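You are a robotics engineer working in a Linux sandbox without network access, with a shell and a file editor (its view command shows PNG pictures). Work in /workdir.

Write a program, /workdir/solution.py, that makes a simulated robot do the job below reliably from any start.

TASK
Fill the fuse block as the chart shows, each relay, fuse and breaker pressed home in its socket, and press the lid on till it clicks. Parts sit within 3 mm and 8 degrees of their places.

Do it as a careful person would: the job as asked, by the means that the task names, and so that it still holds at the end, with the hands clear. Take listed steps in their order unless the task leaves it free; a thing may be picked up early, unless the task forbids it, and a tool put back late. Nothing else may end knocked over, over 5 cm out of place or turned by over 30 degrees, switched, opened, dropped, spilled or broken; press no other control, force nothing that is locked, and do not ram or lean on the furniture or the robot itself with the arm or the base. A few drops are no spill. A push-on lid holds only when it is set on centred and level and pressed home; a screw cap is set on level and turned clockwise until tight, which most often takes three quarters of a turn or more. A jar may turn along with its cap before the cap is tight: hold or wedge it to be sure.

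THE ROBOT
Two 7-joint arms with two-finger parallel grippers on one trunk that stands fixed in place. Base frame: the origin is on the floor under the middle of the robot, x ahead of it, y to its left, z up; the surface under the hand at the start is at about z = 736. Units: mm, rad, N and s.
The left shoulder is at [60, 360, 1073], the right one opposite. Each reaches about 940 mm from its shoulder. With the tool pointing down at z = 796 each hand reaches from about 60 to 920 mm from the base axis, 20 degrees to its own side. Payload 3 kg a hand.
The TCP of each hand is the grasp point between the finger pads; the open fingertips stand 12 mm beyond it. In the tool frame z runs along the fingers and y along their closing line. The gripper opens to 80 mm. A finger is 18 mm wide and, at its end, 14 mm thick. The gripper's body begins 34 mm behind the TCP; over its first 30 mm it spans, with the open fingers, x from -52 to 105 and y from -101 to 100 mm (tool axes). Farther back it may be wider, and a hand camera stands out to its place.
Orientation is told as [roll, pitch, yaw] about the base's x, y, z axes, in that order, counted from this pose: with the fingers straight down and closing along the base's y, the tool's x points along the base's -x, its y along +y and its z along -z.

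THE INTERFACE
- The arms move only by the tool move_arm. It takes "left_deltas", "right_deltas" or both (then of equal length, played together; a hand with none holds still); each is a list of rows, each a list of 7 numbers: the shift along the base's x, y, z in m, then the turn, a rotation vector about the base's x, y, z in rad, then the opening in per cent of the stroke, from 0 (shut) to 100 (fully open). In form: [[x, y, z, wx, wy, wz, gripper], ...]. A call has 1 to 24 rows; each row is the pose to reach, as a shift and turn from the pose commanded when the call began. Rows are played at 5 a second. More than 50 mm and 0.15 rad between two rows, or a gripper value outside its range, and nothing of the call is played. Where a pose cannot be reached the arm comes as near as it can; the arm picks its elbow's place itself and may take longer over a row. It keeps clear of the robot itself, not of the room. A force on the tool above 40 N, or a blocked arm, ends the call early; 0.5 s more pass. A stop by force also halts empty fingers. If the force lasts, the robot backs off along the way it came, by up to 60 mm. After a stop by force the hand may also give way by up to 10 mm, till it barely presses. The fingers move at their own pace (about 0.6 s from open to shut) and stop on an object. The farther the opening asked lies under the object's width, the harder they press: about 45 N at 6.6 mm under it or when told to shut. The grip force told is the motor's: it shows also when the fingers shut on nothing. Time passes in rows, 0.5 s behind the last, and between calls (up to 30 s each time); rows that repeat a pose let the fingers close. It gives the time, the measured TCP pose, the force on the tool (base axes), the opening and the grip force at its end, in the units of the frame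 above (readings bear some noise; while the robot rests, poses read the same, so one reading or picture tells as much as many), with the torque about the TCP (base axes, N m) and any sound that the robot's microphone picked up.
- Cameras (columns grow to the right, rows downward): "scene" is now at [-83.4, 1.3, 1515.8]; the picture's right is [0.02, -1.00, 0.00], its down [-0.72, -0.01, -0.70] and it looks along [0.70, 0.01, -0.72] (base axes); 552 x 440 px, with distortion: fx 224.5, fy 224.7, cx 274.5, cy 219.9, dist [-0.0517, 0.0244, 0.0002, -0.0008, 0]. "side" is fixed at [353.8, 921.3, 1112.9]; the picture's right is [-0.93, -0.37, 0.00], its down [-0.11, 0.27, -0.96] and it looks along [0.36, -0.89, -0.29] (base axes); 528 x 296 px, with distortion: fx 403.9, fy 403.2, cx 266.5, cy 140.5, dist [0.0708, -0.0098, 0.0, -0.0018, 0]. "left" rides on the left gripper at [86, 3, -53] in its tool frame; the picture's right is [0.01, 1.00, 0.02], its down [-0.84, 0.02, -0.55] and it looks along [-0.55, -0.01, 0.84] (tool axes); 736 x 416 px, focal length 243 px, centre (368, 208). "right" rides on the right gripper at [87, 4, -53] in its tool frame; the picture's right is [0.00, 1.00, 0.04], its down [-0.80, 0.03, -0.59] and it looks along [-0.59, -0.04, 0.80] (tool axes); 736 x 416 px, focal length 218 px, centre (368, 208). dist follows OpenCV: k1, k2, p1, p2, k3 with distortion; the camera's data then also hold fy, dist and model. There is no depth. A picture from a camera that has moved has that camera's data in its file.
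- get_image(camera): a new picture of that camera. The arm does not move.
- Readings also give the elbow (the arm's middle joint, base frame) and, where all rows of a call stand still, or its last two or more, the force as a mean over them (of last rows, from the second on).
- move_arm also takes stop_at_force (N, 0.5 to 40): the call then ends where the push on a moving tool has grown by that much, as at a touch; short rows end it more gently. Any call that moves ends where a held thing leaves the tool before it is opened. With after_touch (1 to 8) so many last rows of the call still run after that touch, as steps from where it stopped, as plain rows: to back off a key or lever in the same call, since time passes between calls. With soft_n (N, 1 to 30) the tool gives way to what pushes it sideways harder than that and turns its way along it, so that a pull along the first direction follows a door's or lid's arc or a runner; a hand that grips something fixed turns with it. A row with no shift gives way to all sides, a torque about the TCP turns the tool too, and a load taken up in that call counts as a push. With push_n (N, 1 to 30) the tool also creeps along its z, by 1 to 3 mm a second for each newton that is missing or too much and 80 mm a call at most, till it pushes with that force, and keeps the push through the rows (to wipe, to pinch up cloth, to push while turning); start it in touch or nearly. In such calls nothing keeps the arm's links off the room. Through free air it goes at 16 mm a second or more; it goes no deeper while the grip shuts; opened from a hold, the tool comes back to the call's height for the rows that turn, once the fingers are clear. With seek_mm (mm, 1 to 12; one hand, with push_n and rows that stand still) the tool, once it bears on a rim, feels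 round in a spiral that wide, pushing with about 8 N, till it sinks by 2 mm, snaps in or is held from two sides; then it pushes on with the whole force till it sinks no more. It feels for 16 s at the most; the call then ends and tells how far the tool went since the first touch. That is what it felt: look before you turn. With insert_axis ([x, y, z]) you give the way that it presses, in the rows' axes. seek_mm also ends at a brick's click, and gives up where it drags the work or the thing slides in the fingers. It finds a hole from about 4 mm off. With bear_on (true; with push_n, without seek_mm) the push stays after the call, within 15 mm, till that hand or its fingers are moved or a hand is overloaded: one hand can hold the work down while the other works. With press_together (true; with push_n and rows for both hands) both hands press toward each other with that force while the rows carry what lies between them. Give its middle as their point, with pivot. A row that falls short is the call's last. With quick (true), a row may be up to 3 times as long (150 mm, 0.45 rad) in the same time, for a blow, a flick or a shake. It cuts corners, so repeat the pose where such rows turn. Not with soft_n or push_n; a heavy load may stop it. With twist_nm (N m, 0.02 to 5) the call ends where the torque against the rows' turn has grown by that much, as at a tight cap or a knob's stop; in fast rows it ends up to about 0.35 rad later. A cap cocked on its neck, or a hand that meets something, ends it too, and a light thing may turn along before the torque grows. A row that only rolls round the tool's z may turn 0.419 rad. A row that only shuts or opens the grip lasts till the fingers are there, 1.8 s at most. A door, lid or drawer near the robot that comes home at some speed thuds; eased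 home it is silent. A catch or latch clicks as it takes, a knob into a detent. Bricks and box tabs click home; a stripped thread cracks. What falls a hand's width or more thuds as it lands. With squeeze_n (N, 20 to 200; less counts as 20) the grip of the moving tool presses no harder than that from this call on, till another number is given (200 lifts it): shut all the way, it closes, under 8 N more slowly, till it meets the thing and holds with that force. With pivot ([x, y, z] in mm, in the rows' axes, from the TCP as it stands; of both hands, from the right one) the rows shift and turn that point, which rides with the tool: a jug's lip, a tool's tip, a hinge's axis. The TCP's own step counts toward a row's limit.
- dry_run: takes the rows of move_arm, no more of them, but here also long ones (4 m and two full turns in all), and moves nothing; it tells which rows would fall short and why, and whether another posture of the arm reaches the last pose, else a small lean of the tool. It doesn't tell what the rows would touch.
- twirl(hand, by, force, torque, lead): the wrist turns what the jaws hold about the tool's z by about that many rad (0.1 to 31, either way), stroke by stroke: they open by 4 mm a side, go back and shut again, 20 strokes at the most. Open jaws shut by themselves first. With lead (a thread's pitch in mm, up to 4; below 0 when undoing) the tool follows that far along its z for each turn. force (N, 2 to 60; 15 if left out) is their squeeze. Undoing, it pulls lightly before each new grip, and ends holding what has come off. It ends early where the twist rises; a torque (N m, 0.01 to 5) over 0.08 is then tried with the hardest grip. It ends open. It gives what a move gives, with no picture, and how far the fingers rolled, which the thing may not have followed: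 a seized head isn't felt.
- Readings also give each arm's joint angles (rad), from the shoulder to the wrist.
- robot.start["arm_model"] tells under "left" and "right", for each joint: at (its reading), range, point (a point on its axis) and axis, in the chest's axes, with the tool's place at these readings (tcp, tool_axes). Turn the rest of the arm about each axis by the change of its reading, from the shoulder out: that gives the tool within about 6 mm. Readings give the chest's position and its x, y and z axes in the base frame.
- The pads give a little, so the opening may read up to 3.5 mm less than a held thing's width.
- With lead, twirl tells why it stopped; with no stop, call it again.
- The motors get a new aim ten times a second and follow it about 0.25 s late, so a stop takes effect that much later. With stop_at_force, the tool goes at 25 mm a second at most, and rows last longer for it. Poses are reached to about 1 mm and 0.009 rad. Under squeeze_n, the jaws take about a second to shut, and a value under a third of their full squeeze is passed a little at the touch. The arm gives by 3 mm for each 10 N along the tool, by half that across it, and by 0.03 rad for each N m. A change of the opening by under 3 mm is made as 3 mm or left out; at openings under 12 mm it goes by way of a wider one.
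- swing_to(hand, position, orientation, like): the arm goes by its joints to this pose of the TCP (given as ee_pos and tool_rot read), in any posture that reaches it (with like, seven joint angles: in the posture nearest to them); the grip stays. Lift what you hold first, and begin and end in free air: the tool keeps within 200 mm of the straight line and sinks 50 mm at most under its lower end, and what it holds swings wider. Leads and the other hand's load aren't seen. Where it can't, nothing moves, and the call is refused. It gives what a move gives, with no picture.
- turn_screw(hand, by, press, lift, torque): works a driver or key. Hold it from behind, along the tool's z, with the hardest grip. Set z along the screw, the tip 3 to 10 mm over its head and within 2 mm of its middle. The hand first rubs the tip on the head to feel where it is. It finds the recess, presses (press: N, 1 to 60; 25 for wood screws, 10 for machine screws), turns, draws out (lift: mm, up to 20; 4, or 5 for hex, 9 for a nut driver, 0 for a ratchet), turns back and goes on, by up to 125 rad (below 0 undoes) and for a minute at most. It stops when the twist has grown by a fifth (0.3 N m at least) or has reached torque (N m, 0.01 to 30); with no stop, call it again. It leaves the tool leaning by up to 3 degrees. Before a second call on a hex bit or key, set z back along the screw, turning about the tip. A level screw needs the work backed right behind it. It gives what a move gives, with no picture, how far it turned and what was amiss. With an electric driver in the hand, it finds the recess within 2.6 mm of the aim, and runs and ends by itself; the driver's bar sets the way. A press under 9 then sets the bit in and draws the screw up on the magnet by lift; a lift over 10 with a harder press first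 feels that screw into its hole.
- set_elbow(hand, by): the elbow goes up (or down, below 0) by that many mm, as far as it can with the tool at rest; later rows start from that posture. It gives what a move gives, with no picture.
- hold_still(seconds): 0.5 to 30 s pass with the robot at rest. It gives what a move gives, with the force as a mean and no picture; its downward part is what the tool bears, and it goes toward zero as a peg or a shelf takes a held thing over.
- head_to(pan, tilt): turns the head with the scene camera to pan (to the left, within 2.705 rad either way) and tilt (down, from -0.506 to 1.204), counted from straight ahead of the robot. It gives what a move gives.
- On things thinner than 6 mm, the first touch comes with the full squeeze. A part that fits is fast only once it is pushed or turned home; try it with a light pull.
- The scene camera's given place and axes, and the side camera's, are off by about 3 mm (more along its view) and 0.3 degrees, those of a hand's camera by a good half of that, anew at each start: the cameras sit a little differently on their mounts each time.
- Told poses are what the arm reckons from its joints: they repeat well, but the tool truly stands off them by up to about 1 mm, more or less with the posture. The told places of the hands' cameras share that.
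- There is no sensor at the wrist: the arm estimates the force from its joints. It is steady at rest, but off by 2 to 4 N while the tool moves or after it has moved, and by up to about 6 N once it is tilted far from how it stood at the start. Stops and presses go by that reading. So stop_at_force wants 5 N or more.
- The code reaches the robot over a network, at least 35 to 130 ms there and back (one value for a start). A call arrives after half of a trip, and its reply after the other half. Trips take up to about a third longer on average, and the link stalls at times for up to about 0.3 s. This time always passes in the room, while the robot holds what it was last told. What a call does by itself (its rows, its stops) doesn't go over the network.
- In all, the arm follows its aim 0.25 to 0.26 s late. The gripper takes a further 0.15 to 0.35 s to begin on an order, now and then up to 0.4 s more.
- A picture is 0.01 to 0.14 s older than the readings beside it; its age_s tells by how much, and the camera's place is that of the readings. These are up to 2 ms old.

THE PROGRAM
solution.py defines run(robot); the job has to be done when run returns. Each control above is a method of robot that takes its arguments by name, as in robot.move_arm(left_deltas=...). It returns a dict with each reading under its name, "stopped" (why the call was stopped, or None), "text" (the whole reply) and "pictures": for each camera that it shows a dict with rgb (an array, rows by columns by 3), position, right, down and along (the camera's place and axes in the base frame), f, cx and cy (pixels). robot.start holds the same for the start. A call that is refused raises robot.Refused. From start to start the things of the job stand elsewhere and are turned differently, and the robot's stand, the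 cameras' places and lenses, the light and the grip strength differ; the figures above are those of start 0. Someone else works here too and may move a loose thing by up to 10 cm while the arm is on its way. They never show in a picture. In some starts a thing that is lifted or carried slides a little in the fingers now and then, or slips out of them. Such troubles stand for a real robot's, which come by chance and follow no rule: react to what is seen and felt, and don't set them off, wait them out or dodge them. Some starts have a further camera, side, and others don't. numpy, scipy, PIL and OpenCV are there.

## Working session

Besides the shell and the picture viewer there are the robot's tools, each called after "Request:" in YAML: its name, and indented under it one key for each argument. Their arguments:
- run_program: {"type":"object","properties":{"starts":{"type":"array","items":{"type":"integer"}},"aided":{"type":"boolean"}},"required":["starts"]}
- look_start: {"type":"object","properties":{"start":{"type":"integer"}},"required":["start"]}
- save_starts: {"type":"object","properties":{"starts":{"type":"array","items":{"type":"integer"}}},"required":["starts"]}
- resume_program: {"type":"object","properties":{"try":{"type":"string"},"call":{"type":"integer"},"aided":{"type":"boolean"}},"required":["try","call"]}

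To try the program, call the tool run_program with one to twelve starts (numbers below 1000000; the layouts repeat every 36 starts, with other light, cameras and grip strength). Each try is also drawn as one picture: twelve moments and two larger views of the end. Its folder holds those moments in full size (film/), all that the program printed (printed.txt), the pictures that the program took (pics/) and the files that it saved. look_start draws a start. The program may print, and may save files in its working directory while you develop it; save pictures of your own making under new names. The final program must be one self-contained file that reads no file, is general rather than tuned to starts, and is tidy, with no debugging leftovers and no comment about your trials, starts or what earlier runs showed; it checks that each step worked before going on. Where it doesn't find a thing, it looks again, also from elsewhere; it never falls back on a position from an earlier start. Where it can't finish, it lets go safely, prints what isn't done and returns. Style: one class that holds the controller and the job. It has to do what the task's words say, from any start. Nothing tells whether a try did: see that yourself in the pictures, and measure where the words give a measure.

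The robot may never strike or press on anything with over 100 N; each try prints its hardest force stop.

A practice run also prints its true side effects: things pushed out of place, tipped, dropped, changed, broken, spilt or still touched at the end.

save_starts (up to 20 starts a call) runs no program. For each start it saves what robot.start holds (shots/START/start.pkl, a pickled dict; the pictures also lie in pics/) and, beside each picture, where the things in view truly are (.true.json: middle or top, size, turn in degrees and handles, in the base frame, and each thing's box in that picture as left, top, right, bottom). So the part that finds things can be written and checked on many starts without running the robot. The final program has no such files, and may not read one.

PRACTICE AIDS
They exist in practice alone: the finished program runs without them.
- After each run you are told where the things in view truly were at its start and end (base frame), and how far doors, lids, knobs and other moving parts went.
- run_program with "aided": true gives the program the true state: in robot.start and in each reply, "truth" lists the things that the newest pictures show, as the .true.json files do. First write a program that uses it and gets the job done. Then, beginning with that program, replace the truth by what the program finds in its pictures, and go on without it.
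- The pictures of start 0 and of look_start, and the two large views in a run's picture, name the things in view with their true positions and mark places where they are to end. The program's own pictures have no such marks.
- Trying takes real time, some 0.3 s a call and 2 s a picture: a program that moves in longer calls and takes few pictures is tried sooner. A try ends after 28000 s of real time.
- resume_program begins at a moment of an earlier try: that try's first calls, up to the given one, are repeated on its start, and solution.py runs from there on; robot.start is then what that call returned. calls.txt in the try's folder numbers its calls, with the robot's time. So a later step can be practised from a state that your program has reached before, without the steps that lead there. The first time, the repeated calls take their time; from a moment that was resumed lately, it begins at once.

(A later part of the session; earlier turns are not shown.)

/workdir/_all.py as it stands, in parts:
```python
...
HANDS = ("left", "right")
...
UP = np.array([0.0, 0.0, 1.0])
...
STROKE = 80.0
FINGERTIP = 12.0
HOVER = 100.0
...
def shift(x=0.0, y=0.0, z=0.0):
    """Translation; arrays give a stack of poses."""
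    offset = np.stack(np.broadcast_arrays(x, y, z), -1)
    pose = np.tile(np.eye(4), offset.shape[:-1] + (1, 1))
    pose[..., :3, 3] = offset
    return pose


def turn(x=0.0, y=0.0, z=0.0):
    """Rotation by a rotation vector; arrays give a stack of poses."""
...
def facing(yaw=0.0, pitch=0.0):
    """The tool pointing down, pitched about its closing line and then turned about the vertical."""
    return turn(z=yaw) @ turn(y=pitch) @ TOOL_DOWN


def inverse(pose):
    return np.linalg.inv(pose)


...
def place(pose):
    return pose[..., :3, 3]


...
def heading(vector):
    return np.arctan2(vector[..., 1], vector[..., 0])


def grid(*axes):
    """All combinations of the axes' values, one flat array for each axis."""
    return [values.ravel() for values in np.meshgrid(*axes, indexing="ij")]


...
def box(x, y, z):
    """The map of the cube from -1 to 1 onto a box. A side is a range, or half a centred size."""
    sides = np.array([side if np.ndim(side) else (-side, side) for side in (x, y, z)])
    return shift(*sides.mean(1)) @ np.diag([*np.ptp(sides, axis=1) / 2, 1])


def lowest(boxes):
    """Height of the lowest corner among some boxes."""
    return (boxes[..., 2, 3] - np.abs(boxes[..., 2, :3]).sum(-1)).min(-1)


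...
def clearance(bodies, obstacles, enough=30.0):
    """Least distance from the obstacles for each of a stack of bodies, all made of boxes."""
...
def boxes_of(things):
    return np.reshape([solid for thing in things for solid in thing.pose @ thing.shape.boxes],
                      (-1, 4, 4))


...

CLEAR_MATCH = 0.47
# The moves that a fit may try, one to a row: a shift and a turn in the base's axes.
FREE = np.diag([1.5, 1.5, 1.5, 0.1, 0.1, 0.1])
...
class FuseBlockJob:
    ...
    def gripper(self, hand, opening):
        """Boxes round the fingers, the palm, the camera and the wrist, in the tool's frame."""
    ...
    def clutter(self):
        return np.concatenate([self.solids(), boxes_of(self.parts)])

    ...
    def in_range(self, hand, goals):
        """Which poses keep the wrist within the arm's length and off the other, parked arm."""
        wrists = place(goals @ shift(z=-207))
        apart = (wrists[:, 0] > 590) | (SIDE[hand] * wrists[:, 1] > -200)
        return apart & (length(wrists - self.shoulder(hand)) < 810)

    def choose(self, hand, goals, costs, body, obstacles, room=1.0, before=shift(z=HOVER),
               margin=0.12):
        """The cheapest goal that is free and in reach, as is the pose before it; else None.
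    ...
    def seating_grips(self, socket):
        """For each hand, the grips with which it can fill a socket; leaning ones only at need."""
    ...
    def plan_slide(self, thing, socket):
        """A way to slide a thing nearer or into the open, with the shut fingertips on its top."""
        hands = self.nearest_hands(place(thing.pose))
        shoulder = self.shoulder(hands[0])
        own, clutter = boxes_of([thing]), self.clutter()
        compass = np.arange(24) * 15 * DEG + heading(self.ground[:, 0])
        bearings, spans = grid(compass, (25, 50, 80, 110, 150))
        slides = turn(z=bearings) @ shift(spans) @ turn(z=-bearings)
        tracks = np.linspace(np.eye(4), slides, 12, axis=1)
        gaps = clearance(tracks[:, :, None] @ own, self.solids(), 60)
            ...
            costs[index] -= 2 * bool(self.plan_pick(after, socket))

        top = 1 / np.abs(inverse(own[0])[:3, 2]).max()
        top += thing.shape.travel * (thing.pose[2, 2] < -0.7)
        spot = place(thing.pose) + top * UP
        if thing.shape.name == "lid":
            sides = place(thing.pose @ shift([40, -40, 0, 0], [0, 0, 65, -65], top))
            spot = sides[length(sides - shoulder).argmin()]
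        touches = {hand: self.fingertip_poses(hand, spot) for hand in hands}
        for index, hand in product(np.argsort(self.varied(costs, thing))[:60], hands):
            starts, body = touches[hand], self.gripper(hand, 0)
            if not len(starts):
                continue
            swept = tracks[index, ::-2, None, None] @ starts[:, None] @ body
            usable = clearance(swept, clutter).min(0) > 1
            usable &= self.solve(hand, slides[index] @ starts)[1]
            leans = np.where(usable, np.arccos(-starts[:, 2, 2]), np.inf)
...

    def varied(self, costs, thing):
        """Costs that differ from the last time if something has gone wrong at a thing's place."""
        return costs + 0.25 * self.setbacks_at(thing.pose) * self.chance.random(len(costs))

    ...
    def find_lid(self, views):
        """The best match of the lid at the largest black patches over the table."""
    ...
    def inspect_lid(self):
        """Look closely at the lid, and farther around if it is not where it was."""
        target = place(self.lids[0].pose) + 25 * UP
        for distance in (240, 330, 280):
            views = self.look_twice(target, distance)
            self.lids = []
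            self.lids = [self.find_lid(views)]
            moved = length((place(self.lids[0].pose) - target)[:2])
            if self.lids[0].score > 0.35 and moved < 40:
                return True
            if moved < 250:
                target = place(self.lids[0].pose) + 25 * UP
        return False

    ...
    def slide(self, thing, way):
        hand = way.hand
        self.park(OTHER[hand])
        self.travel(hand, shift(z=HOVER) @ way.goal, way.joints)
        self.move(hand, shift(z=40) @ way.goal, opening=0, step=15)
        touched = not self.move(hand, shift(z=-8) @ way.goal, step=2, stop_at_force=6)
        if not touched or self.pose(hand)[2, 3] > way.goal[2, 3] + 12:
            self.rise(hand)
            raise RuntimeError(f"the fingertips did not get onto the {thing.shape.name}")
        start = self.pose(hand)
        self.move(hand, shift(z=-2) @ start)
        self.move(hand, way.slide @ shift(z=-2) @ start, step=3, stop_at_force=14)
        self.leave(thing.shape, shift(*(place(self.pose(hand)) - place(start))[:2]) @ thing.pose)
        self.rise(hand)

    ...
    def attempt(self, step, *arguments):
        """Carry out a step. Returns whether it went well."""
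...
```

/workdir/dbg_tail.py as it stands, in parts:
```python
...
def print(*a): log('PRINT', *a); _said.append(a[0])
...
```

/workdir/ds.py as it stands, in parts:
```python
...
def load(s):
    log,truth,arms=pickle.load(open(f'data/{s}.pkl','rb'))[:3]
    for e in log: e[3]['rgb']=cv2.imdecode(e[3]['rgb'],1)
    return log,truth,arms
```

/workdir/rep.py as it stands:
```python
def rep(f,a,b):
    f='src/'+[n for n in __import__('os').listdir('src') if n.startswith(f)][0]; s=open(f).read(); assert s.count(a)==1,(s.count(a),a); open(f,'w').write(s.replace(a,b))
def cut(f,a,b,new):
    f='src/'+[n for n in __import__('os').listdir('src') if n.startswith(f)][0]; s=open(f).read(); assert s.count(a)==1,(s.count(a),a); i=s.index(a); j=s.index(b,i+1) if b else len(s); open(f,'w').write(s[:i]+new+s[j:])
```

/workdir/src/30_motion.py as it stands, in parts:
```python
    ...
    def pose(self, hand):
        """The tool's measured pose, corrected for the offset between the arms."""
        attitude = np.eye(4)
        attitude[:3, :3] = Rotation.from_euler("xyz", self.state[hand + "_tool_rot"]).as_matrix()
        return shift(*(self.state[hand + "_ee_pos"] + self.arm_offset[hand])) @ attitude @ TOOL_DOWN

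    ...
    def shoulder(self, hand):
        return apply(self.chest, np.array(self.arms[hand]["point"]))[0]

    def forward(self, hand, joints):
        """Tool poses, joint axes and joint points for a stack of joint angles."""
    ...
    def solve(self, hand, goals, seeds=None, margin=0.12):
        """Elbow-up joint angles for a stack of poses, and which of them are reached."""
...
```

```bash
cd /workdir && cat sim.py simall.sh rep.py; head -40 sl2.py; cat ds.py | head -30; ls data | head -50 | tr '\n' ' '
```

```text
# planner-only dry run on the true layouts
from dev import *
from tr import truth
def world(s):
    class R: start=pickle.load(open(f'shots/{s}/start.pkl','rb'))
    j=FuseBlockJob(R); T=truth(s)
    if s==25: T.append({'name': 'circuit breaker', 'centre': [739.0, 331.0, 744.0],'yaw': 8.0, 'tilt': 91, 'foot_top_z': [738.0, 750.0]})
    lid=[t for t in T if 'lid' in t['name']][0]; tz=lid['foot_top_z'][0]; k=j.scale=lid['size'][0]/206
    f=f'data/w{s}.pkl'
    if not os.path.exists(f):
        import _all; _all.ROUGH_TABLE_HEIGHT=tz+42*(k-1)
        g=[find_print(v) for v in j.first_views]; S=[sight_sockets(v,a.pose,a.scale) for v,a in zip(j.first_views,g)]
        G=shift(*np.mean([place(a.pose)[:2] for a in g],0),tz)@turn(z=np.mean([heading(a.pose[:,0]) for a in g]))
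        for v,a in zip(j.first_views,g): develop(v,np.median(flatten(v,v.rgb,a.pose,*lattice(55,85,5)),(0,1)))
        H=[]
        j.ground=G; H=[place(j.find_holder(h,j.first_views).pose) for h in HANDS]
        G2=shift(*(H[0]+H[1])/2)@turn(z=heading(H[0]-H[1])-np.pi/2)@shift(38.6)
        if length(place(G2)-place(G))<8: G=G2
        c=find_chart(j.first_views,G); pickle.dump((G,c.pose,c.shape.scale,c.score),open(f,'wb'))
    G,C,kc,sc=pickle.load(open(f,'rb')); j.ground=G
    if sc<.4: kc=1.15; C=G@shift(max(305,max(place(inverse(G)@shift(*t['centre']))[0] for t in T if 'chart' not in t['name'] and 'lid' not in t['name'] and abs(place(inverse(G)@shift(*t['centre']))[1]-60)<240)+115),60+50*(s==22),126*kc)@turn(y=-60*DEG)
    pass; j.info=f'chart {sc:.2f} {kc:.2f} {place(inverse(G)@C).round()}'
    j.fixtures=np.concatenate([G@stretch(k)@BLOCK_BOXES,[C@stretch(kc)@box(144,199,(-120,2))],[G@shift(-38.6,255*SIDE[h])@stretch(k)@HOLDER_BOXES[h] for h in HANDS]])
    sh={n:make_part(n,k) for n in PARTS}
    for i,(st,x,y) in enumerate(SOCKETS):
        a=sh['breaker' if i in(10,14) else st]; j.sockets.append(Record(shape=a,pose=j.block_top()@shift(k*x,k*y,a.half[2]),filled=False))
    for t in T:
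        n=kind(t)
        if n=='lid': a=make_lid(k); j.lids=[Record(shape=a,pose=shift(*t['centre'][:2],tz+a.half[2])@turn(z=(t['yaw']+90)*DEG))]
        elif n in sh:
            a=sh[n]
            if t['tilt']<20: P=shift(*t['centre'][:2],tz+18*k+a.half[2])@turn(z=(t['yaw']+90)*DEG)
            else: P=shift(*t['centre'][:2],max(tz+a.half[0],t['centre'][2]-1))@turn(z=(t['yaw']+90*('large' not in n))*DEG)@turn(y=-np.pi/2)@shift(z=a.travel/2)@turn(z=np.pi/2*('large' in n))
            j.parts.append(Record(shape=a,pose=P))
    return j
def play(j):
    out=[]; state={}
    j.park=lambda h:None; j.rise=lambda *a:None; j.travel=lambda h,g,q:state.update({h:g}); j.pose=lambda h:state[h]
    j.move=lambda h,g=None,*a,**k:(g is None or state.update({h:g})) or True
    def step(p,sock,aside=False):
        j.parts=[q for q in j.parts if q is not p]; j.lids=[q for q in j.lids if q is not p]
        seat=sock.grips=j.seating_grips(sock); w=j.plan_pick(p,sock) or j.plan_slide(p,sock); c=p.shape.name[0].upper() if p.shape.name!='lid' else 'Lid'
        if not any(map(len,seat.values())): out.append('NOSEAT')
        if not w: j.setbacks.append(place(p.pose)); j.leave(p.shape,p.pose); out.append(f'{c}!{place(inverse(j.ground)@p.pose)[:2].round()}')
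        elif w.purpose=='slide': j.setbacks.append(place(p.pose)); j.leave(p.shape,w.slide@p.pose); out.append(f'{c}>{length(place(w.slide)):.0f}')
        elif w.purpose=='move' or aside:
            j.held[w.hand]=Record(shape=p.shape,pose=inverse(w.goal)@p.pose,width=w.width); j.lay_down(w.hand,sock); out.append(c+'m')
        else: sock.filled=True; out.append('.' if max(abs(g[2,0]) for h in HANDS for g in seat[h])<.1 or c=='Lid' else '/')
    for p in j.parts: p.score=1
    a=j.lids[0].shape; seat=Record(shape=a,pose=j.block_top()@shift(z=a.half[2]-a.travel),filled=False)
    for _ in range(45):
        if not j.parts: break
        p=min(j.parts,key=j.urgency)
        if j.setbacks_at(p)>4: break
        if j.setbacks_at(p) in(2,4) and clearance(boxes_of([p])[None], boxes_of(j.lids), 500)[0]<110: step(j.lids[0],seat,True)
        step(p,[s for s in j.sockets if s.shape is p.shape and not s.filled][0])
    for _ in range(6):
        try:
            if not seat.filled: step(j.lids[0],seat)
        except RuntimeError as e: out.append(str(e)); break
    return ('OK ' if seat.filled and not j.parts else 'FAIL ')+' '.join(out).replace('. ','.')
if __name__=='__main__':
    for s in map(int,sys.argv[1:]):
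        j=world(s); t=time.time()
        try: r=play(j)
        except RuntimeError as e: r=str(e)
        print(s,j.info if os.environ.get('V') else '',r,f'{time.time()-t:.0f}s',flush=True)
(python sim.py $(seq 0 17) > /tmp/a.txt 2>&1 & python sim.py $(seq 18 35) > /tmp/b.txt 2>&1; wait); cat /tmp/a.txt /tmp/b.txt | cut -c1-220
def rep(f,a,b):
    f='src/'+[n for n in __import__('os').listdir('src') if n.startswith(f)][0]; s=open(f).read(); assert s.count(a)==1,(s.count(a),a); open(f,'w').write(s.replace(a,b))
def cut(f,a,b,new):
    f='src/'+[n for n in __import__('os').listdir('src') if n.startswith(f)][0]; s=open(f).read(); assert s.count(a)==1,(s.count(a),a); i=s.index(a); j=s.index(b,i+1) if b else len(s); open(f,'w').write(s[:i]+new+s[j:])
from dev import *
import re
N=0
for d in sorted(glob.glob('runs/02[0356]*')):
    run=d[5:]; L=open(d+'/log.txt').read().splitlines(); S=sorted(glob.glob(d+'/s0*.pkl'))
    if len(S)<6: continue
    N+=1; j,_=snap(run,int(S[4][-8:-4])); o=[]; last=''
    for i,l in enumerate(L):
        if 'RAISED' in l and 'slipped' in l and 'RAISED' not in L[i-1] and not any('DROP' in x for x in L[i-4:i]):
            n=int(l.split('#')[1].split()[0]); h='left' if 'left hand' in l else 'right'; at(j,n)
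            p=place(inverse(j.ground)@j.pose(h)); o.append(l.split()[2][:5]+str(p.round().astype(int)).replace('  ',' ')+('*' if beyond(p[0],p[1],(73,103))<0 else ''))
    if o: print(run,*o)
print(N)
import pickle,glob,cv2,numpy as np
from mont import mont
def load(s):
    log,truth,arms=pickle.load(open(f'data/{s}.pkl','rb'))[:3]
    for e in log: e[3]['rgb']=cv2.imdecode(e[3]['rgb'],1)
    return log,truth,arms
10.cal 10.pkl 16.pkl 19.pkl 2.cal 2.pkl 23.cal 23.pkl 25.cal 25.pkl 3.pkl blk.pkl j1173.pkl j988.pkl w0.pkl w1.pkl w10.pkl w11.pkl w12.pkl w13.pkl w14.pkl w15.pkl w16.pkl w17.pkl w18.pkl w19.pkl w2.pkl w20.pkl w21.pkl w22.pkl w23.pkl w24.pkl w25.pkl w26.pkl w27.pkl w28.pkl w29.pkl w3.pkl w30.pkl w31.pkl w32.pkl w33.pkl w34.pkl w35.pkl w4.pkl w5.pkl w6.pkl w7.pkl w8.pkl w9.pkl 
```

```bash
cd /workdir && cat > t54.py <<'EOF'
from fin import *
j=pickle.load(open('/tmp/j2348.pkl','rb'))
th=[p for p in j.parts if p.shape.name=='breaker' and p.pose[1,3]>50][0]
j.parts=[]; j.lids=[]
so=[s for s in j.sockets if s.shape is th.shape][1]
for s in j.sockets: s.filled=s is not so
own=boxes_of([th]); top=1/np.abs(inverse(own[0])[:3,2]).max(); spot0=place(th.pose)+top*UP
def count(hand,spot,opening,N=5000):
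    lean,aside,roll=j.chance.uniform((0.01,-1,-np.pi),(0.95,1,np.pi),(N,3)).T
    bearing=heading(spot-j.shoulder(hand))+aside+(np.pi-1)*aside**5
    tools=turn(z=bearing)@turn(y=-lean)@facing(roll)
    c=np.clip(tools[:,2,:2]/0.15,-1,1)
    tools=shift(*spot)@tools@shift(7*c[:,0],4*c[:,1]+np.sign(c[:,1])*(opening/2+7),-FINGERTIP)
    body=j.gripper(hand,opening)
    T=tools[j.in_range(hand,tools)&(lowest(tools[:,None]@body)>j.ground[2,3])]
    if not len(T): return 0,0
    room=np.minimum(clearance(T[:,None]@body,j.clutter(),20),clearance(shift(z=HOVER)@T[:,None]@body,j.clutter(),20)); T=T[room>1]; room=room[room>1]
    if not len(T): return 0,0
    q,r=j.solve(hand,T)
    wr=shift(*j.forward(hand,q)[2][:,5].T); r&=clearance(wr[:,None]@box(45,45,72),j.clutter())>0
    return r.sum(), int(room[r].max(initial=0))
print([count('left',spot0,o) for o in(0,40,80)])
for dx in (-40,-20,0,20):
    print(dx,[ '%3d/%3d'%tuple(max(count(h,spot0+(dx+0.42*dy,dy,0),o,3000)[0] for h in HANDS) for o in(0,80)) for dy in range(90,-241,-30)])
EOF
time python t54.py
```

```text
[(np.int64(0), 0), (np.int64(7), 8), (np.int64(31), 14)]
-40 ['204/420', '119/287', ' 43/ 97', '  0/  9', '  0/  0', '  0/  0', '  0/  0', '  0/  0', '  0/  0', '  0/  0', '706/897', '1065/1354']
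-20 ['108/202', ' 81/153', ' 43/ 77', '  4/ 14', '  0/  2', '  0/  0', '  0/  0', '  0/  0', '  0/  0', '142/179', '670/896', '1056/1465']
0 [' 15/ 41', ' 15/ 47', ' 17/ 27', '  0/ 12', '  0/  0', '  0/  0', '  0/  0', '  5/  8', '  3/ 37', '173/303', '721/840', '1078/1449']
20 ['  0/  2', '  0/  5', '  0/  2', '  0/  1', '  0/  0', '  0/  0', '  0/  0', '  0/  7', ' 15/ 31', '151/217', '490/655', '1111/1283']
real	0m33.482s
user	0m29.899s
sys	0m3.175s
```

```bash
cd /workdir && grep -h -m1 "find_lid" runs/02*/log.txt runs/03*/log.txt 2>/dev/null | grep -o "score=[0-9.]*" | sort | uniq -c | tr '\n' ' '; echo; cat build.py; python - <<'EOF'
from rep import *
rep('40','with the shut fingertips on its top."""','with a fingertip on its top."""')
cut('40','        touches = {hand: self.fingertip_poses(hand, spot) for hand in hands}','    def varied(','''        touches = {(hand, opening): self.fingertip_poses(hand, spot, opening)
                   for hand, opening in product(hands, (0, STROKE))}
        indices, openings = grid(range(len(slides)), (0, STROKE))
        best = np.argsort(self.varied(costs, thing)[indices] + 0.6 * openings / STROKE)[:140]
        for (index, opening), hand in product(zip(indices[best], openings[best]), hands):
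            starts, body = touches[hand, opening], self.gripper(hand, opening)
            if not len(starts):
                continue
            swept = tracks[index, ::-2, None, None] @ starts[:, None] @ body
            usable = clearance(swept, clutter).min(0) > 1
            usable &= self.solve(hand, slides[index] @ starts)[1]
            leans = np.where(usable, np.arccos(-starts[:, 2, 2]), np.inf)
            way = self.choose(hand, starts, leans, body, clutter)
            if way and self.solve(hand, tracks[index] @ way.goal, way.joints, 0.06)[1].all():
                way.purpose, way.slide, way.opening = "slide", slides[index], opening
                return way
        return None

    def fingertip_poses(self, hand, spot, opening):
        """Some free poses in reach, leaning in any way, with the lower fingertip on a spot.

        An open hand stands beside the spot, and so reaches where a shut one has no room.
        """
        lean, aside, roll = self.chance.uniform((0.01, -1, -np.pi), (0.95, 1, np.pi), (8000, 3)).T
        bearing = heading(spot - self.shoulder(hand)) + aside + (np.pi - 1) * aside ** 5
        tools = turn(z=bearing) @ turn(y=-lean) @ facing(roll)
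        x, y = np.clip(tools[:, 2, :2].T / 0.15, -1, 1) * [[7], [4]]
        tools = shift(*spot) @ tools @ shift(x, y + np.sign(y) * (opening / 2 + 7), -FINGERTIP)
        body = self.gripper(hand, opening)
        tools = tools[self.in_range(hand, tools)]
        tools = tools[lowest(tools[:, None] @ body) > self.ground[2, 3]]
        room = clearance(tools[:, None] @ body, self.clutter(), 8)
        costs = np.arccos(-tools[:, 2, 2]) - 0.05 * room + 0.5 * self.chance.random(len(tools))
        tools = tools[room > 1][np.argsort(costs[room > 1])[:600]]
        return tools[self.solve(hand, tools)[1]][:100] if len(tools) else tools

''')
rep('60','way.goal, opening=0, step=15)','way.goal, way.opening, step=15)')
rep('50','''        self.lids = [self.find_lid(views)]
        self.parts = self.find''','''        self.lids = [self.find_lid(views)]
        if self.lids[0].score < LID_MATCH:
            self.attempt(self.inspect_lid)
        self.parts = self.find''')
rep('50','self.lids[0].score > 0.35 and','self.lids[0].score > LID_MATCH and')
rep('20','CLEAR_MATCH = 0.47\n','CLEAR_MATCH, LID_MATCH = 0.47, 0.35\n')
EOF
awk 'length>100' src/*.py
cat > t55.py <<'EOF'
from fin import *
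for full in (1,0):
  for seed in range(4):
    j=pickle.load(open('/tmp/j2348.pkl','rb')); j.chance=np.random.default_rng(seed)
    th=[p for p in j.parts if p.shape.name=='breaker' and p.pose[1,3]>50][0]
    j.parts=[] if full else [p for p in j.parts if p is not th]; j.lids=[]
    so=[s for s in j.sockets if s.shape is th.shape][1]
    for s in j.sockets: s.filled=full and s is not so
    so.grips=j.seating_grips(so); j.aim=so
    t=time.time(); w=j.plan_slide(th,so); print(full,w and (w.hand,w.opening,place(w.goal),w.goal[:3,2],w.goal[:3,1],place(w.slide)),f'{time.time()-t:.1f}s')
EOF
python t55.py
```

```text
      2 score=0.20       1 score=0.21       2 score=0.27       1 score=0.28       1 score=0.29       1 score=0.30       3 score=0.31       1 score=0.32       4 score=0.33       1 score=0.34       1 score=0.35       1 score=0.36       2 score=0.37       1 score=0.38       2 score=0.40       2 score=0.41       2 score=0.42       2 score=0.46       4 score=0.48       1 score=0.49       3 score=0.50       2 score=0.51       1 score=0.52       6 score=0.53       4 score=0.54       3 score=0.57       3 score=0.58       1 score=0.66       2 score=0.68       1 score=0.70       2 score=0.75 
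# build.py [final] | [dev] | resume RUN CALL 'code'
import sys,glob,base64,zlib
s=''.join(open(f).read() for f in sorted(glob.glob('src/*.py')))
m=sys.argv[1]
if m!='final':
    s+=open('dbg_tail.py').read()
    if m=='resume':
        d=glob.glob(f'runs/{sys.argv[2]}*')[0]; f=glob.glob(f'{d}/**/s{int(sys.argv[3]):04d}.pkl',recursive=True)[0]
        s+=f"RESUME={base64.b64encode(zlib.compress(open(f,'rb').read()))!r}\nTHEN={sys.argv[4]!r}\n"
    else: s+="RESUME=None\n"
compile(s,'s','exec'); open('solution.py','w').write(s); print(len(s.splitlines()),'lines')
1 ('left', np.float64(80.0), array([894.68, 137.05, 758.13]), array([ 0.48, -0.01, -0.88]), array([-0.05, -1.  , -0.02]), array([-41.53, 144.14,   0.  ])) 1.4s
1 ('left', np.float64(80.0), array([892.31, 136.93, 757.37]), array([ 0.53, -0.01, -0.85]), array([-0.02, -1.  , -0.  ]), array([-41.53, 144.14,   0.  ])) 1.3s
1 ('left', np.float64(80.0), array([893.24, 137.76, 761.13]), array([ 0.44,  0.07, -0.89]), array([-0.01, -1.  , -0.08]), array([-41.53, 144.14,   0.  ])) 1.4s
1 ('left', np.float64(80.0), array([889.65, 138.07, 765.01]), array([ 0.46,  0.16, -0.87]), array([ 0.06, -0.99, -0.16]), array([-41.53, 144.14,   0.  ])) 1.3s
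0 ('left', np.float64(80.0), array([890.39, 137.01, 757.67]), array([ 0.44,  0.03, -0.9 ]), array([ 0.05, -1.  , -0.01]), array([-21.88,  12.09,   0.  ])) 1.2s
0 ('left', np.float64(80.0), array([877.56, 134.92, 758.15]), array([ 0.43,  0.16, -0.89]), array([ 0.32, -0.95, -0.02]), array([-43.76,  24.18,   0.  ])) 1.0s
0 ('left', np.float64(80.0), array([870.14, 131.91, 758.38]), array([ 0.38,  0.23, -0.89]), array([ 0.48, -0.88, -0.02]), array([-43.76,  24.18,   0.  ])) 1.0s
0 ('left', np.float64(0.0), array([885.96,  83.78, 758.29]), array([ 0.41, -0.42, -0.81]), array([-0.58, -0.81,  0.12]), array([-18.01,  17.34,   0.  ])) 0.8s
```

```bash
cd /workdir && python build.py dev && timeout 500 python smoke.py 020_start6 200 | tail -1; grep "Traceback\|Error" /tmp/smoke/log.txt | head
```

```text
1787 lines
2 setbacks; Not in place:
```

Request:
run_program:
  starts: [2348,2492]

```text
start 2348: the program ran to its end; ended at 1604 s after 851 calls; force stops 0; side effects: none; picture: runs/049_start2348/film.png
truly, at the start (base frame, mm): large relay middle [650.0, 102.0, 747.0], turned -132.0 degrees; large relay middle [886.0, 144.0, 747.0], turned -78.0 degrees; large relay middle [566.0, 355.0, 747.0], turned -174.0 degrees; small relay middle [664.0, 176.0, 741.0], turned -116.0 degrees; small relay middle [802.0, 414.0, 741.0], turned -23.0 degrees; small relay middle [806.0, 141.0, 741.0], turned 35.0 degrees; small relay middle [834.0, 224.0, 741.0], turned 89.0 degrees; red fuse middle [747.0, -113.0, 737.0], turned 46.0 degrees; green fuse middle [594.0, -48.0, 737.0], turned 99.0 degrees; blue fuse middle [516.0, -117.0, 737.0], turned 153.0 degrees; circuit breaker middle [818.0, -143.0, 739.0], turned 169.0 degrees; yellow fuse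 middle [763.0, -214.0, 737.0], turned -88.0 degrees; orange fuse middle [579.0, -98.0, 737.0], turned -6.0 degrees; green fuse middle [520.0, -185.0, 737.0], turned -118.0 degrees; circuit breaker middle [890.0, 84.0, 739.0], turned 162.0 degrees; fuse block lid middle [911.0, -298.0, 760.0], turned -109.0 degrees
truly, at the end (base frame, mm): large relay middle [713.0, 104.0, 781.0], turned -104.0 degrees; large relay middle [795.0, 83.0, 781.0], turned -104.0 degrees; large relay middle [754.0, 94.0, 781.0], turned -104.0 degrees; small relay middle [699.0, 60.0, 781.0], turned 76.0 degrees; small relay middle [758.0, 45.0, 781.0], turned 76.0 degrees; small relay middle [728.0, 53.0, 782.0], turned 76.0 degrees; small relay middle [786.0, 38.0, 782.0], turned 76.0 degrees; red fuse middle [774.0, -13.0, 779.0], turned 76.0 degrees; green fuse middle [744.0, -6.0, 779.0], turned 76.0 degrees; blue fuse middle [715.0, 2.0, 778.0], turned 76.0 degrees; circuit breaker middle [686.0, 9.0, 781.0], turned 76.0 degrees; yellow fuse middle [762.0, -58.0, 779.0], turned 76.0 degrees; orange fuse middle [733.0, -51.0, 779.0], turned 76.0 degrees; green fuse middle [704.0, -43.0, 779.0], turned 76.0 degrees; circuit breaker middle [675.0, -36.0, 781.0], turned 76.0 degrees; fuse block lid middle [737.0, 25.0, 793.0], turned -104.0 degrees
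1 setbacks; The block is filled and its lid is on.

start 2492: the program ran to its end; ended at 1970 s after 1033 calls; force stops 0; side effects: none; picture: runs/049_start2492/film.png
truly, at the start (base frame, mm): large relay middle [650.0, 102.0, 747.0], turned -132.0 degrees; large relay middle [886.0, 144.0, 747.0], turned -78.0 degrees; large relay middle [566.0, 355.0, 747.0], turned -174.0 degrees; small relay middle [664.0, 176.0, 741.0], turned -116.0 degrees; small relay middle [802.0, 414.0, 741.0], turned -23.0 degrees; small relay middle [806.0, 141.0, 741.0], turned 35.0 degrees; small relay middle [834.0, 224.0, 741.0], turned 89.0 degrees; red fuse middle [747.0, -113.0, 737.0], turned 46.0 degrees; green fuse middle [594.0, -48.0, 737.0], turned 99.0 degrees; blue fuse middle [516.0, -117.0, 737.0], turned 153.0 degrees; circuit breaker middle [818.0, -143.0, 739.0], turned 169.0 degrees; yellow fuse middle [763.0, -214.0, 737.0], turned -88.0 degrees; orange fuse middle [579.0, -98.0, 737.0], turned -6.0 degrees; green fuse middle [520.0, -185.0, 737.0], turned -118.0 degrees; circuit breaker middle [890.0, 84.0, 739.0], turned 162.0 degrees; fuse block lid middle [911.0, -298.0, 760.0], turned -109.0 degrees
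truly, at the end (base frame, mm): large relay middle [754.0, 94.0, 781.0], turned -104.0 degrees; large relay middle [795.0, 83.0, 782.0], turned -104.0 degrees; large relay middle [713.0, 104.0, 781.0], turned -104.0 degrees; small relay middle [757.0, 45.0, 782.0], turned 76.0 degrees; small relay middle [728.0, 53.0, 782.0], turned 76.0 degrees; small relay middle [699.0, 60.0, 782.0], turned 76.0 degrees; small relay middle [786.0, 38.0, 782.0], turned 76.0 degrees; red fuse middle [774.0, -13.0, 778.0], turned 76.0 degrees; green fuse middle [744.0, -5.0, 778.0], turned 76.0 degrees; blue fuse middle [715.0, 2.0, 778.0], turned 76.0 degrees; circuit breaker middle [686.0, 9.0, 781.0], turned -104.0 degrees; yellow fuse middle [762.0, -58.0, 779.0], turned 76.0 degrees; orange fuse middle [733.0, -50.0, 778.0], turned 76.0 degrees; green fuse middle [704.0, -43.0, 780.0], turned 76.0 degrees; circuit breaker middle [675.0, -36.0, 781.0], turned 76.0 degrees; fuse block lid middle [737.0, 25.0, 793.0], turned -104.0 degrees
6 setbacks; The block is filled and its lid is on.
```

```bash
cd /workdir && for r in 049_start2348 049_start2492; do echo $r; grep -A5 "  slide " runs/$r/log.txt | grep "slide\|inspect\|push\|find_lid" | cut -c1-230; grep "PRINT" runs/$r/log.txt; grep -m4 "find_lid\|inspect_lid" runs/$r/log.txt | sed 's/\[<n.*>\] ->/->/' | cut -c1-200; done
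```

```text
049_start2348
   167 #82   slide <small relay [808.7 136.4 741.7] ax[0.58, -0.82, 0.0] hue 25/0.05 score=0.77> <left [815.6 133.7 761. ] z[0.02, -0.02, -1.0] slide[-6.9 24.   0. ] purpose=slide>
      #85 push left 6 -> False [816.1 134.3 761.6]
   184 #88  inspect [ 751.9 -117.5  738.3] 155 50 -> [<fuse [ 751.6 -117.8  738.3] ax[0.72, -0.69, 0.05] hue 3/0.55 score=0.89>]  (1.6s)
   265 #135   slide <breaker [891.2  89.8 739.7] ax[0.3, 0.95, -0.02] hue 26/0.08 score=0.70> <left [885.6  83.1 759.6] z[0.39, -0.41, -0.82] slide[-21.9  12.1   0. ] purpose=slide>
      #138 push left 6 -> False [886.1  83.8 760.3]
   282 #141  inspect [884. 149. 748.] 155 50 -> [<large relay [884.6 149.8 748. ] ax[-0.23, 0.97, 0.0] hue -3/0.03 score=0.71>, <breaker [869.2 101.5 739.7] ax[0.3, 0.95, -0.02] hue 23/0.07 score=0.64>]  (1.7s)
   285 #145   slide <large relay [884.6 149.8 748. ] ax[-0.23, 0.97, 0.0] hue -3/0.03 score=0.71> <left [884.4 141.8 775.3] z[0.29, -0.16, -0.94] slide[-36.   34.7   0. ] purpose=slide>
      #148 push left 6 -> False [885.3 141.8 775.9]
   303 #151  inspect [849.4 184.2 748. ] 155 50 -> [<large relay [848.6 183.8 748. ] ax[-0.22, 0.97, 0.0] hue -3/0.02 score=0.63>, <small relay [838.6 223.8 741.7] ax[1.0, -0.01, 0.0] hue 25/0.06 score=0.55>, <small relay [801.4 1
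  1158 #617   slide <breaker [869.3 101.1 739.7] ax[0.29, 0.96, -0.02] hue 25/0.09 score=0.61> <left [870.3  94.8 760.9] z[0.25, -0.38, -0.89] slide[-30.4 105.7   0. ] purpose=slide>
      #620 push left 6 -> False [870.6  95.  761.8]
  1186 #624  inspect [801.4 159.2 741.7] 170 50 -> [<small relay [801.6 159.8 741.7] ax[0.58, -0.82, 0.0] hue 24/0.06 score=0.74>, <breaker [838.  212.  740.2] ax[0.25, 0.79, -0.56] hue 30/0.09 score=0.41>]  (1.9s)
  1261 #665   slide <large relay [653.4 105.1 748. ] ax[0.65, 0.76, 0.0] hue 10/0.02 score=0.68> <left [646.8 102.3 773.4] z[0.0, -0.03, -1.0] slide[-48.5  12.    0. ] purpose=slide>
      #668 push left 6 -> False [647.9 102.2 773.6]
  1280 #671  inspect [606.4 116.9 748. ] 155 50 -> [<large relay [605.8 117.5 748. ] ax[0.65, 0.76, 0.0] hue 12/0.03 score=0.70>]  (0.6s)
  1541 #818   slide <lid [ 910.9 -298.9  755.1] ax[0.0, 0.0, 1.0] score=0.61> <right [ 881.6 -284.   788.9] z[0.13, 0.03, -0.99] slide[-80.   -1.5   0. ] purpose=slide>
      #821 push right 6 -> False [ 881.5 -284.1  788. ]
  1565 #829   find_lid [<n=827>, <n=829>] -> <lid [ 835.5 -299.4  755.1] ax[0.0, 0.0, 1.0] score=0.57>  (0.9s)
  1562 #825  inspect_lid -> True  (1.2s)
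PRINT Setback: the right hand did not get hold of the fuse.
PRINT The block is filled and its lid is on.
   116 #69   find_lid [<n=6>, <n=10>, <n=14> +17] -> <lid [ 866.5 -281.6  744.6] ax[-0.93, 0.33, -0.16] score=0.28>  (3.9s)
   124 #73     find_lid -> <lid [ 911.1 -298.4  755.1] ax[0.0, 0.0, 1.0] score=0.46>  (1.0s)
   128 #77     find_lid -> <lid [ 910.1 -298.8  755.1] ax[0.0, 0.0, 1.0] score=0.49>  (0.9s)
   116 #69    inspect_lid -> True  (2.5s)
049_start2492
   167 #82   slide <small relay [808.7 136.9 738.6] ax[0.58, -0.81, 0.0] hue 96/0.01 score=0.74> <left [804.9 143.5 758.1] z[0.02, 0.06, -1.0] slide[-6.9 24.   0. ] purpose=slide>
      #85 push left 6 -> False [806.1 143.8 760.7]
   185 #88  inspect [ 751.8 -118.5  735.2] 155 50 -> [<fuse [ 751.3 -117.9  735.2] ax[0.73, -0.69, 0.05] hue 1/0.69 score=0.85>]  (0.9s)
   402 #206   slide <breaker [891.3  89.8 736.6] ax[0.3, 0.96, -0.02] hue -162/0.04 score=0.72> <left [874.8 133.9 755.5] z[0.37, 0.16, -0.92] slide[-43.7  24.3   0. ] purpose=slide>
      #209 push left 6 -> False [875.6 133.7 758.1]
   419 #212  inspect [848.4 113.8 736.6] 155 50 -> [<breaker [848.3 114.5 736.6] ax[0.31, 0.95, -0.02] hue -158/0.05 score=0.67>, <fuse [813.6 115.4 754.4] ax[0.0, 0.0, 1.0] hue 45/0.65 score=0.37>, <large relay [884.8 150.3 745. 
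   423 #216   slide <breaker [848.3 114.5 736.6] ax[0.31, 0.95, -0.02] hue -158/0.05 score=0.67> <left [854.8 108.2 755.8] z[0.18, -0.15, -0.97] slide[-22.   76.9   0. ] purpose=slide>
      #221 push left 6 -> False [856.  108.9 758.5]
   451 #225  inspect [826.5 191.3 736.6] 155 50 -> [<breaker [827.  190.4 736.6] ax[0.21, 0.98, -0.02] hue -166/0.03 score=0.70>, <small relay [838.4 224.3 738.6] ax[1.0, -0.01, 0.0] hue 170/0.01 score=0.75>, <small relay [798.4 1
   551 #278   slide <large relay [884.7 149.3 745. ] ax[-0.2, 0.98, 0.0] hue 13/0.05 score=0.73> <left [888.4 156.3 772.3] z[0.33, -0.01, -0.94] slide[-25.7  42.9   0. ] purpose=slide>
      #281 push left 6 -> False [889.1 156.2 774.8]
   567 #284  inspect [859.7 191.7 745. ] 155 50 -> [<large relay [858.7 192.2 745. ] ax[-0.19, 0.98, 0.0] hue 18/0.05 score=0.69>, <small relay [837.8 224.8 738.6] ax[1.0, -0.03, 0.0] hue 175/0.01 score=0.58>]  (2.0s)
   670 #342   slide <large relay [653.2 105.3 745. ] ax[0.66, 0.75, 0.0] hue 10/0.06 score=0.74> <left [658.9 109.7 770.5] z[0.03, -0.01, -1.0] slide[-48.5  12.1   0. ] purpose=slide>
      #345 push left 6 -> False [659.1 109.6 772.9]
   689 #348  inspect [606.7 117.5 745. ] 155 50 -> [<large relay [605.1 117.8 745. ] ax[0.67, 0.74, 0.0] hue 17/0.05 score=0.71>]  (1.0s)
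  1434 #767   slide <small relay [799.4 161.1 738.6] ax[0.6, -0.8, 0.0] hue 103/0.01 score=0.79> <left [795.3 167.1 757.8] z[0.01, 0.02, -1.0] slide[ 26.7 106.7   0. ] purpose=slide>
      #770 push left 6 -> False [796.1 167.  760.1]
  1457 #774  inspect [827.3 266.4 738.6] 155 50 -> [<small relay [826.5 267.  738.6] ax[0.59, -0.81, 0.0] hue 75/0.01 score=0.80>, <breaker [787.3 272.  754.2] ax[-0.24, -0.97, -0.02] hue 72/0.09 score=0.34>, <fuse [814.7 310.8 74
  1719 #913   slide <fuse [820.2  47.1 754.4] ax[0.0, 0.0, 1.0] hue 42/0.62 score=0.51> <left [822.7  37.7 779.1] z[0.15, -0.16, -0.98] slide[ 26.7 106.7   0. ] purpose=slide>
      #916 push left 6 -> False [822.9  38.2 772.2]
      #917 push left 6 -> False [823.2  38.  771.3]
  1719 #913   slide RAISED the fingertips did not get onto the fuse
  1901 #999   slide <lid [ 910.8 -298.7  752.2] ax[0.0, 0.0, 1.0] score=0.64> <right [ 882.  -286.8  786.3] z[0.15, -0.01, -0.99] slide[ -72.8 -131.1    0. ] purpose=slide>
      #1002 push right 6 -> False [ 882.1 -287.5  787.7]
  1930 #1011   find_lid [<n=1009>, <n=1011>] -> <lid [ 841.8 -425.1  752.2] ax[0.0, 0.0, 1.0] score=0.61>  (0.9s)
  1927 #1007  inspect_lid -> True  (1.1s)
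PRINT Setback: the breaker slipped out of the left hand.
PRINT Setback: the fuse slipped out of the right hand.
PRINT Setback: the fuse cannot be reached.
PRINT Setback: the fuse cannot be reached.
PRINT Setback: the fuse cannot be reached.
PRINT Setback: the fingertips did not get onto the fuse.
PRINT The block is filled and its lid is on.
   114 #69   find_lid [<n=6>, <n=10>, <n=14> +17] -> <lid [ 952.5 -181.6  760.7] ax[0.03, 0.06, 1.0] score=0.19>  (3.8s)
   122 #73     find_lid -> <lid [ 910.8 -298.6  752.2] ax[0.0, 0.0, 1.0] score=0.62>  (0.9s)
   128 #77     find_lid -> <lid [ 910.7 -298.6  752.2] ax[0.0, 0.0, 1.0] score=0.62>  (0.9s)
   114 #69    inspect_lid -> True  (2.4s)
```

```bash
cd /workdir; n=$(grep -n "Setback: the fuse slipped" runs/049_start2492/log.txt | cut -d: -f1); sed -n "$((n-8)),\$p" runs/049_start2492/log.txt | grep -v "^ *$" | grep "fuse\|PRINT\|survey" | grep -v "take\|enter\|in hand\|press_home\|attempt\|pick" | cut -c1-210 | head -60
```

```text
  1041 #545   hand_over RAISED the fuse slipped out of the right hand
  1025 #538  advance RAISED the fuse slipped out of the right hand
PRINT Setback: the fuse slipped out of the right hand.
  1050 #549  inspect [544.8  -0.3 751.5] 155 50 -> [<fuse [568.  -35.1 735.2] ax[-0.97, 0.22, 0.05] hue 25/0.78 score=0.75>]  (0.9s)
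  1053 #553  advance <fuse [568.  -35.1 735.2] ax[-0.97, 0.22, 0.05] hue 25/0.78 score=0.75> <fuse [732.9 -51.1 782.9] ax[0.0, 0.0, 1.0] hue 25/1.00>
  1065 #560   lay_down right <fuse [732.9 -51.1 782.9] ax[0.0, 0.0, 1.0] hue 25/1.00>
  1076 #567  inspect [510.5  50.8 735.9] 155 50 -> [<fuse [509.4  51.1 735.2] ax[-1.0, -0.01, 0.05] hue 20/0.69 score=0.85>]  (0.5s)
  1084 #572  advance <fuse [509.4  51.1 735.2] ax[-1.0, -0.01, 0.05] hue 20/0.69 score=0.85> <fuse [732.9 -51.1 782.9] ax[0.0, 0.0, 1.0] hue 25/1.00>
  1139 #603  inspect [ 517.4 -111.6  735.2] 155 50 -> [<fuse [ 518.3 -111.2  735.2] ax[0.45, 0.89, 0.05] hue -139/0.69 score=0.85>]  (1.0s)
  1143 #607  advance <fuse [ 518.3 -111.2  735.2] ax[0.45, 0.89, 0.05] hue -139/0.69 score=0.85> <fuse [715.    1.6 782.9] ax[0.0, 0.0, 1.0] hue -138/1.00>
  1199 #638  inspect [ 513.4 -181.8  737.6] 155 50 -> [<fuse [ 514.  -181.6  735.2] ax[-0.88, 0.47, 0.05] hue 126/0.54 score=0.80>]  (0.9s)
  1208 #643  advance <fuse [ 514.  -181.6  735.2] ax[-0.88, 0.47, 0.05] hue 126/0.54 score=0.80> <fuse [703.6 -43.8 782.9] ax[0.0, 0.0, 1.0] hue 127/1.00>
  1425 #762  inspect [798.4 159.9 738.6] 170 50 -> [<small relay [799.4 161.1 738.6] ax[0.6, -0.8, 0.0] hue 103/0.01 score=0.79>, <fuse [795.  121.7 742. ] ax[0.0, -0.0, -1.0] hue 45/0.68 score=0.37>]  (1.3s)
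  1457 #774  inspect [827.3 266.4 738.6] 155 50 -> [<small relay [826.5 267.  738.6] ax[0.59, -0.81, 0.0] hue 75/0.01 score=0.80>, <breaker [787.3 272.  754.2] ax[-0.24, -0.97, -0.02] hue 72/0.09 score=0.34>, <
  1555 #828  inspect [732.4 139.  742. ] 155 50 -> [<fuse [718.8 137.9 745.7] ax[0.48, -0.03, -0.88] hue 46/0.66 score=0.35>, <fuse [787.2 120.1 754.4] ax[0.0, 0.0, 1.0] hue 45/0.68 score=0.39>]  (1.6s)
  1559 #832  inspect [787.2 120.1 754.4] 155 50 -> [<fuse [790.8 118.  754.4] ax[0.0, 0.0, 1.0] hue 46/0.64 score=0.52>, <fuse [812.1 112.7 745.6] ax[0.97, -0.26, 0.0] hue 44/0.65 score=0.47>]  (1.3s)
  1564 #836  advance <fuse [790.8 118.  754.4] ax[0.0, 0.0, 1.0] hue 46/0.64 score=0.52> <fuse [762.3 -58.4 782.9] ax[0.0, 0.0, 1.0] hue 53/1.00>
  1564 #836  advance RAISED the fuse cannot be reached
PRINT Setback: the fuse cannot be reached.
  1570 #837  inspect [790.8 118.  754.4] 170 50 -> [<fuse [788.  118.9 745.6] ax[-0.98, 0.22, 0.0] hue 46/0.64 score=0.48>, <fuse [813.1 112.7 742. ] ax[-0.0, 0.0, -1.0] hue 44/0.65 score=0.51>]  (1.5s)
  1573 #841  advance <fuse [788.  118.9 745.6] ax[-0.98, 0.22, 0.0] hue 46/0.64 score=0.48> <fuse [762.3 -58.4 782.9] ax[0.0, 0.0, 1.0] hue 53/1.00>
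  1573 #841  advance RAISED the fuse cannot be reached
PRINT Setback: the fuse cannot be reached.
  1580 #842  inspect [805.2  37.1 794. ] 155 50 -> [<fuse [818.9  40.3 754.4] ax[0.0, 0.0, 1.0] hue 44/0.64 score=0.46>, <fuse [808.6  -0.4 754.4] ax[0.0, 0.0, 1.0] hue 45/0.62 score=0.43>]  (2.1s)
  1583 #846  inspect [808.6  -0.4 754.4] 155 50 -> [<fuse [809.3  -0.5 746.4] ax[-0.26, -0.81, 0.52] hue 46/0.63 score=0.37>, <fuse [821.   42.4 754.4] ax[0.0, 0.0, 1.0] hue 44/0.64 score=0.42>]  (1.8s)
  1596 #851  inspect [821.   42.4 754.4] 155 50 -> [<fuse [825.3  45.7 754.4] ax[0.0, 0.0, 1.0] hue 43/0.65 score=0.40>]  (1.9s)
  1608 #856  inspect [787.3 272.  754.2] 155 50 -> [<breaker [775.9 274.1 754.2] ax[-0.97, 0.26, -0.02] hue 82/0.07 score=0.37>, <fuse [813.1 302.1 754.4] ax[0.0, 0.0, 1.0] hue 46/0.65 score=0.42>, <small relay
  1686 #897  inspect [825.3  45.7 754.4] 170 50 -> [<fuse [818.8  41.1 745.6] ax[0.2, 0.98, 0.0] hue 44/0.62 score=0.46>]  (1.1s)
  1695 #902  advance <fuse [818.8  41.1 745.6] ax[0.2, 0.98, 0.0] hue 44/0.62 score=0.46> <fuse [762.3 -58.4 782.9] ax[0.0, 0.0, 1.0] hue 53/1.00>
  1695 #902  advance RAISED the fuse cannot be reached
PRINT Setback: the fuse cannot be reached.
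  1709 #908  inspect [818.8  41.1 745.6] 185 50 -> [<fuse [820.2  47.1 754.4] ax[0.0, 0.0, 1.0] hue 42/0.62 score=0.51>, <fuse [816.2  23.6 745.5] ax[-0.27, -0.89, -0.37] hue 44/0.64 score=0.33>]  (2.3s)
  1719 #913  advance <fuse [820.2  47.1 754.4] ax[0.0, 0.0, 1.0] hue 42/0.62 score=0.51> <fuse [762.3 -58.4 782.9] ax[0.0, 0.0, 1.0] hue 53/1.00>
  1719 #913   slide <fuse [820.2  47.1 754.4] ax[0.0, 0.0, 1.0] hue 42/0.62 score=0.51> <left [822.7  37.7 779.1] z[0.15, -0.16, -0.98] slide[ 26.7 106.7   0. ] purpose=slide>
  1719 #913   slide RAISED the fingertips did not get onto the fuse
  1719 #913  advance RAISED the fingertips did not get onto the fuse
PRINT Setback: the fingertips did not get onto the fuse.
  1741 #919  survey 300 0
          <fuse [ 756.1 -215.3  735.2] ax[-1.0, -0.02, 0.05] hue 50/0.78 score=0.55>
          <fuse [ 959.4 -202.   754.4] ax[0.0, 0.0, 1.0] hue 46/0.68 score=0.46>
          <fuse [817.   81.3 789.3] ax[-0.43, -0.33, 0.84] hue 36/0.28 score=0.42>
          <fuse [ 828.3 -233.9  783.3] ax[0.0, 0.0, 1.0] hue 48/0.60 score=0.37>
          <fuse [ 851.7 -194.6  787. ] ax[0.24, 0.97, 0.0] hue 47/0.60 score=0.36>
          <fuse [ 820.2 -261.9  783.3] ax[0.0, 0.0, 1.0] hue 48/0.59 score=0.34>
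          <fuse [ 791.7 -313.   783.3] ax[0.0, 0.0, 1.0] hue 49/0.59 score=0.32>
          <fuse [ 785.2 -339.3  783.3] ax[0.0, 0.0, 1.0] hue 48/0.58 score=0.31>
  1775 #940  inspect [ 756.1 -215.3  735.2] 155 50 -> [<fuse [ 756.9 -214.4  735.2] ax[-1.0, -0.04, 0.05] hue 50/0.78 score=0.74>]  (0.6s)
  1808 #944  advance <fuse [ 756.9 -214.4  735.2] ax[-1.0, -0.04, 0.05] hue 50/0.78 score=0.74> <fuse [762.3 -58.4 782.9] ax[0.0, 0.0, 1.0] hue 51/1.00>
  1820 #951   lay_down right <fuse [762.3 -58.4 782.9] ax[0.0, 0.0, 1.0] hue 51/1.00>
  1834 #958  inspect [510.4  -0.2 735.9] 155 50 -> [<fuse [510.4  -0.1 735.2] ax[-1.0, 0.0, 0.05] hue 50/0.79 score=0.71>]  (0.6s)
  1837 #962  advance <fuse [510.4  -0.1 735.2] ax[-1.0, 0.0, 0.05] hue 50/0.79 score=0.71> <fuse [762.3 -58.4 782.9] ax[0.0, 0.0, 1.0] hue 51/1.00>
PRINT The block is filled and its lid is on.
```

```bash
cd /workdir && sed -n '1,60p' runs/049_start2492/log.txt | grep "^          <" | cut -c1-120; grep -n "75[5-7]\.[0-9 ] -21[3-6]" runs/049_start2492/log.txt | cut -c1-100
```

```text
          <lid [ 910.7 -298.6  752.2] ax[0.0, 0.0, 1.0] score=0.62>
          <fuse [ 577.  -105.4  735.2] ax[-0.09, -0.99, 0.05] hue 24/0.68 score=0.66>
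          <fuse [ 751.8 -118.5  735.2] ax[0.73, -0.68, 0.05] hue 1/0.83 score=0.66>
          <fuse [598.5 -47.3 735.2] ax[0.99, 0.15, 0.05] hue 127/0.61 score=0.65>
          <breaker [ 819.4 -137.6  736.6] ax[0.19, 0.98, -0.02] hue 163/0.01 score=0.65>
          <small relay [799.4 410.3 738.6] ax[-0.36, -0.93, 0.0] hue 159/0.01 score=0.64>
          <small relay [658.8 178.9 738.6] ax[-0.9, 0.44, 0.0] hue 165/0.01 score=0.61>
          <small relay [838.9 224.6 738.6] ax[1.0, -0.03, 0.0] hue 117/0.01 score=0.61>
          <breaker [891.9  89.7 736.6] ax[0.31, 0.95, -0.02] hue 47/0.05 score=0.60>
          <fuse [ 513.4 -181.8  737.6] ax[-0.88, 0.47, 0.02] hue 125/0.53 score=0.59>
          <large relay [884.8 150.  745. ] ax[-0.26, 0.97, 0.0] hue 9/0.06 score=0.58>
          <large relay [652.1 105.9 745. ] ax[0.67, 0.74, 0.0] hue 19/0.04 score=0.58>
          <fuse [ 517.3 -112.6  735.2] ax[0.46, 0.89, 0.05] hue -138/0.61 score=0.55>
          <large relay [569.5 355.4 745. ] ax[1.0, 0.07, 0.0] hue 19/0.04 score=0.52>
          <small relay [808.6 136.3 738.6] ax[0.57, -0.82, 0.0] hue 152/0.01 score=0.52>
          <fuse [805.2  37.1 794. ] ax[-0.36, -0.14, 0.92] hue 45/0.60 score=0.47>
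          <fuse [ 829.7 -384.3  742. ] ax[0.0, -0.0, -1.0] hue 47/0.67 score=0.43>
          <breaker [ 868.8 -308.7  785.7] ax[0.0, 0.0, 1.0] hue 10/0.03 score=0.33>
          <fuse [732.4 139.  742. ] ax[-0.0, 0.0, -1.0] hue 46/0.68 score=0.30>
517:          <fuse [ 756.1 -215.3  735.2] ax[-1.0, -0.02, 0.05] hue 50/0.78 score=0.55>
526:  1775 #940 attempt <fuse [ 756.1 -215.3  735.2] ax[-1.0, -0.02, 0.05] hue 50/0.78 score=0.55>
527:  1775 #940  inspect [ 756.1 -215.3  735.2] 155 50 -> [<fuse [ 756.9 -214.4  735.2] ax[-1.0, -0.
529:  1808 #944  advance <fuse [ 756.9 -214.4  735.2] ax[-1.0, -0.04, 0.05] hue 50/0.78 score=0.74> 
530:  1808 #944   pick <fuse [ 756.9 -214.4  735.2] ax[-1.0, -0.04, 0.05] hue 50/0.78 score=0.74> <r
531:  1816 #948    take right <> [ 756.9 -214.4  735.2] 28.30 -> True 27.6 (0.0s)
```

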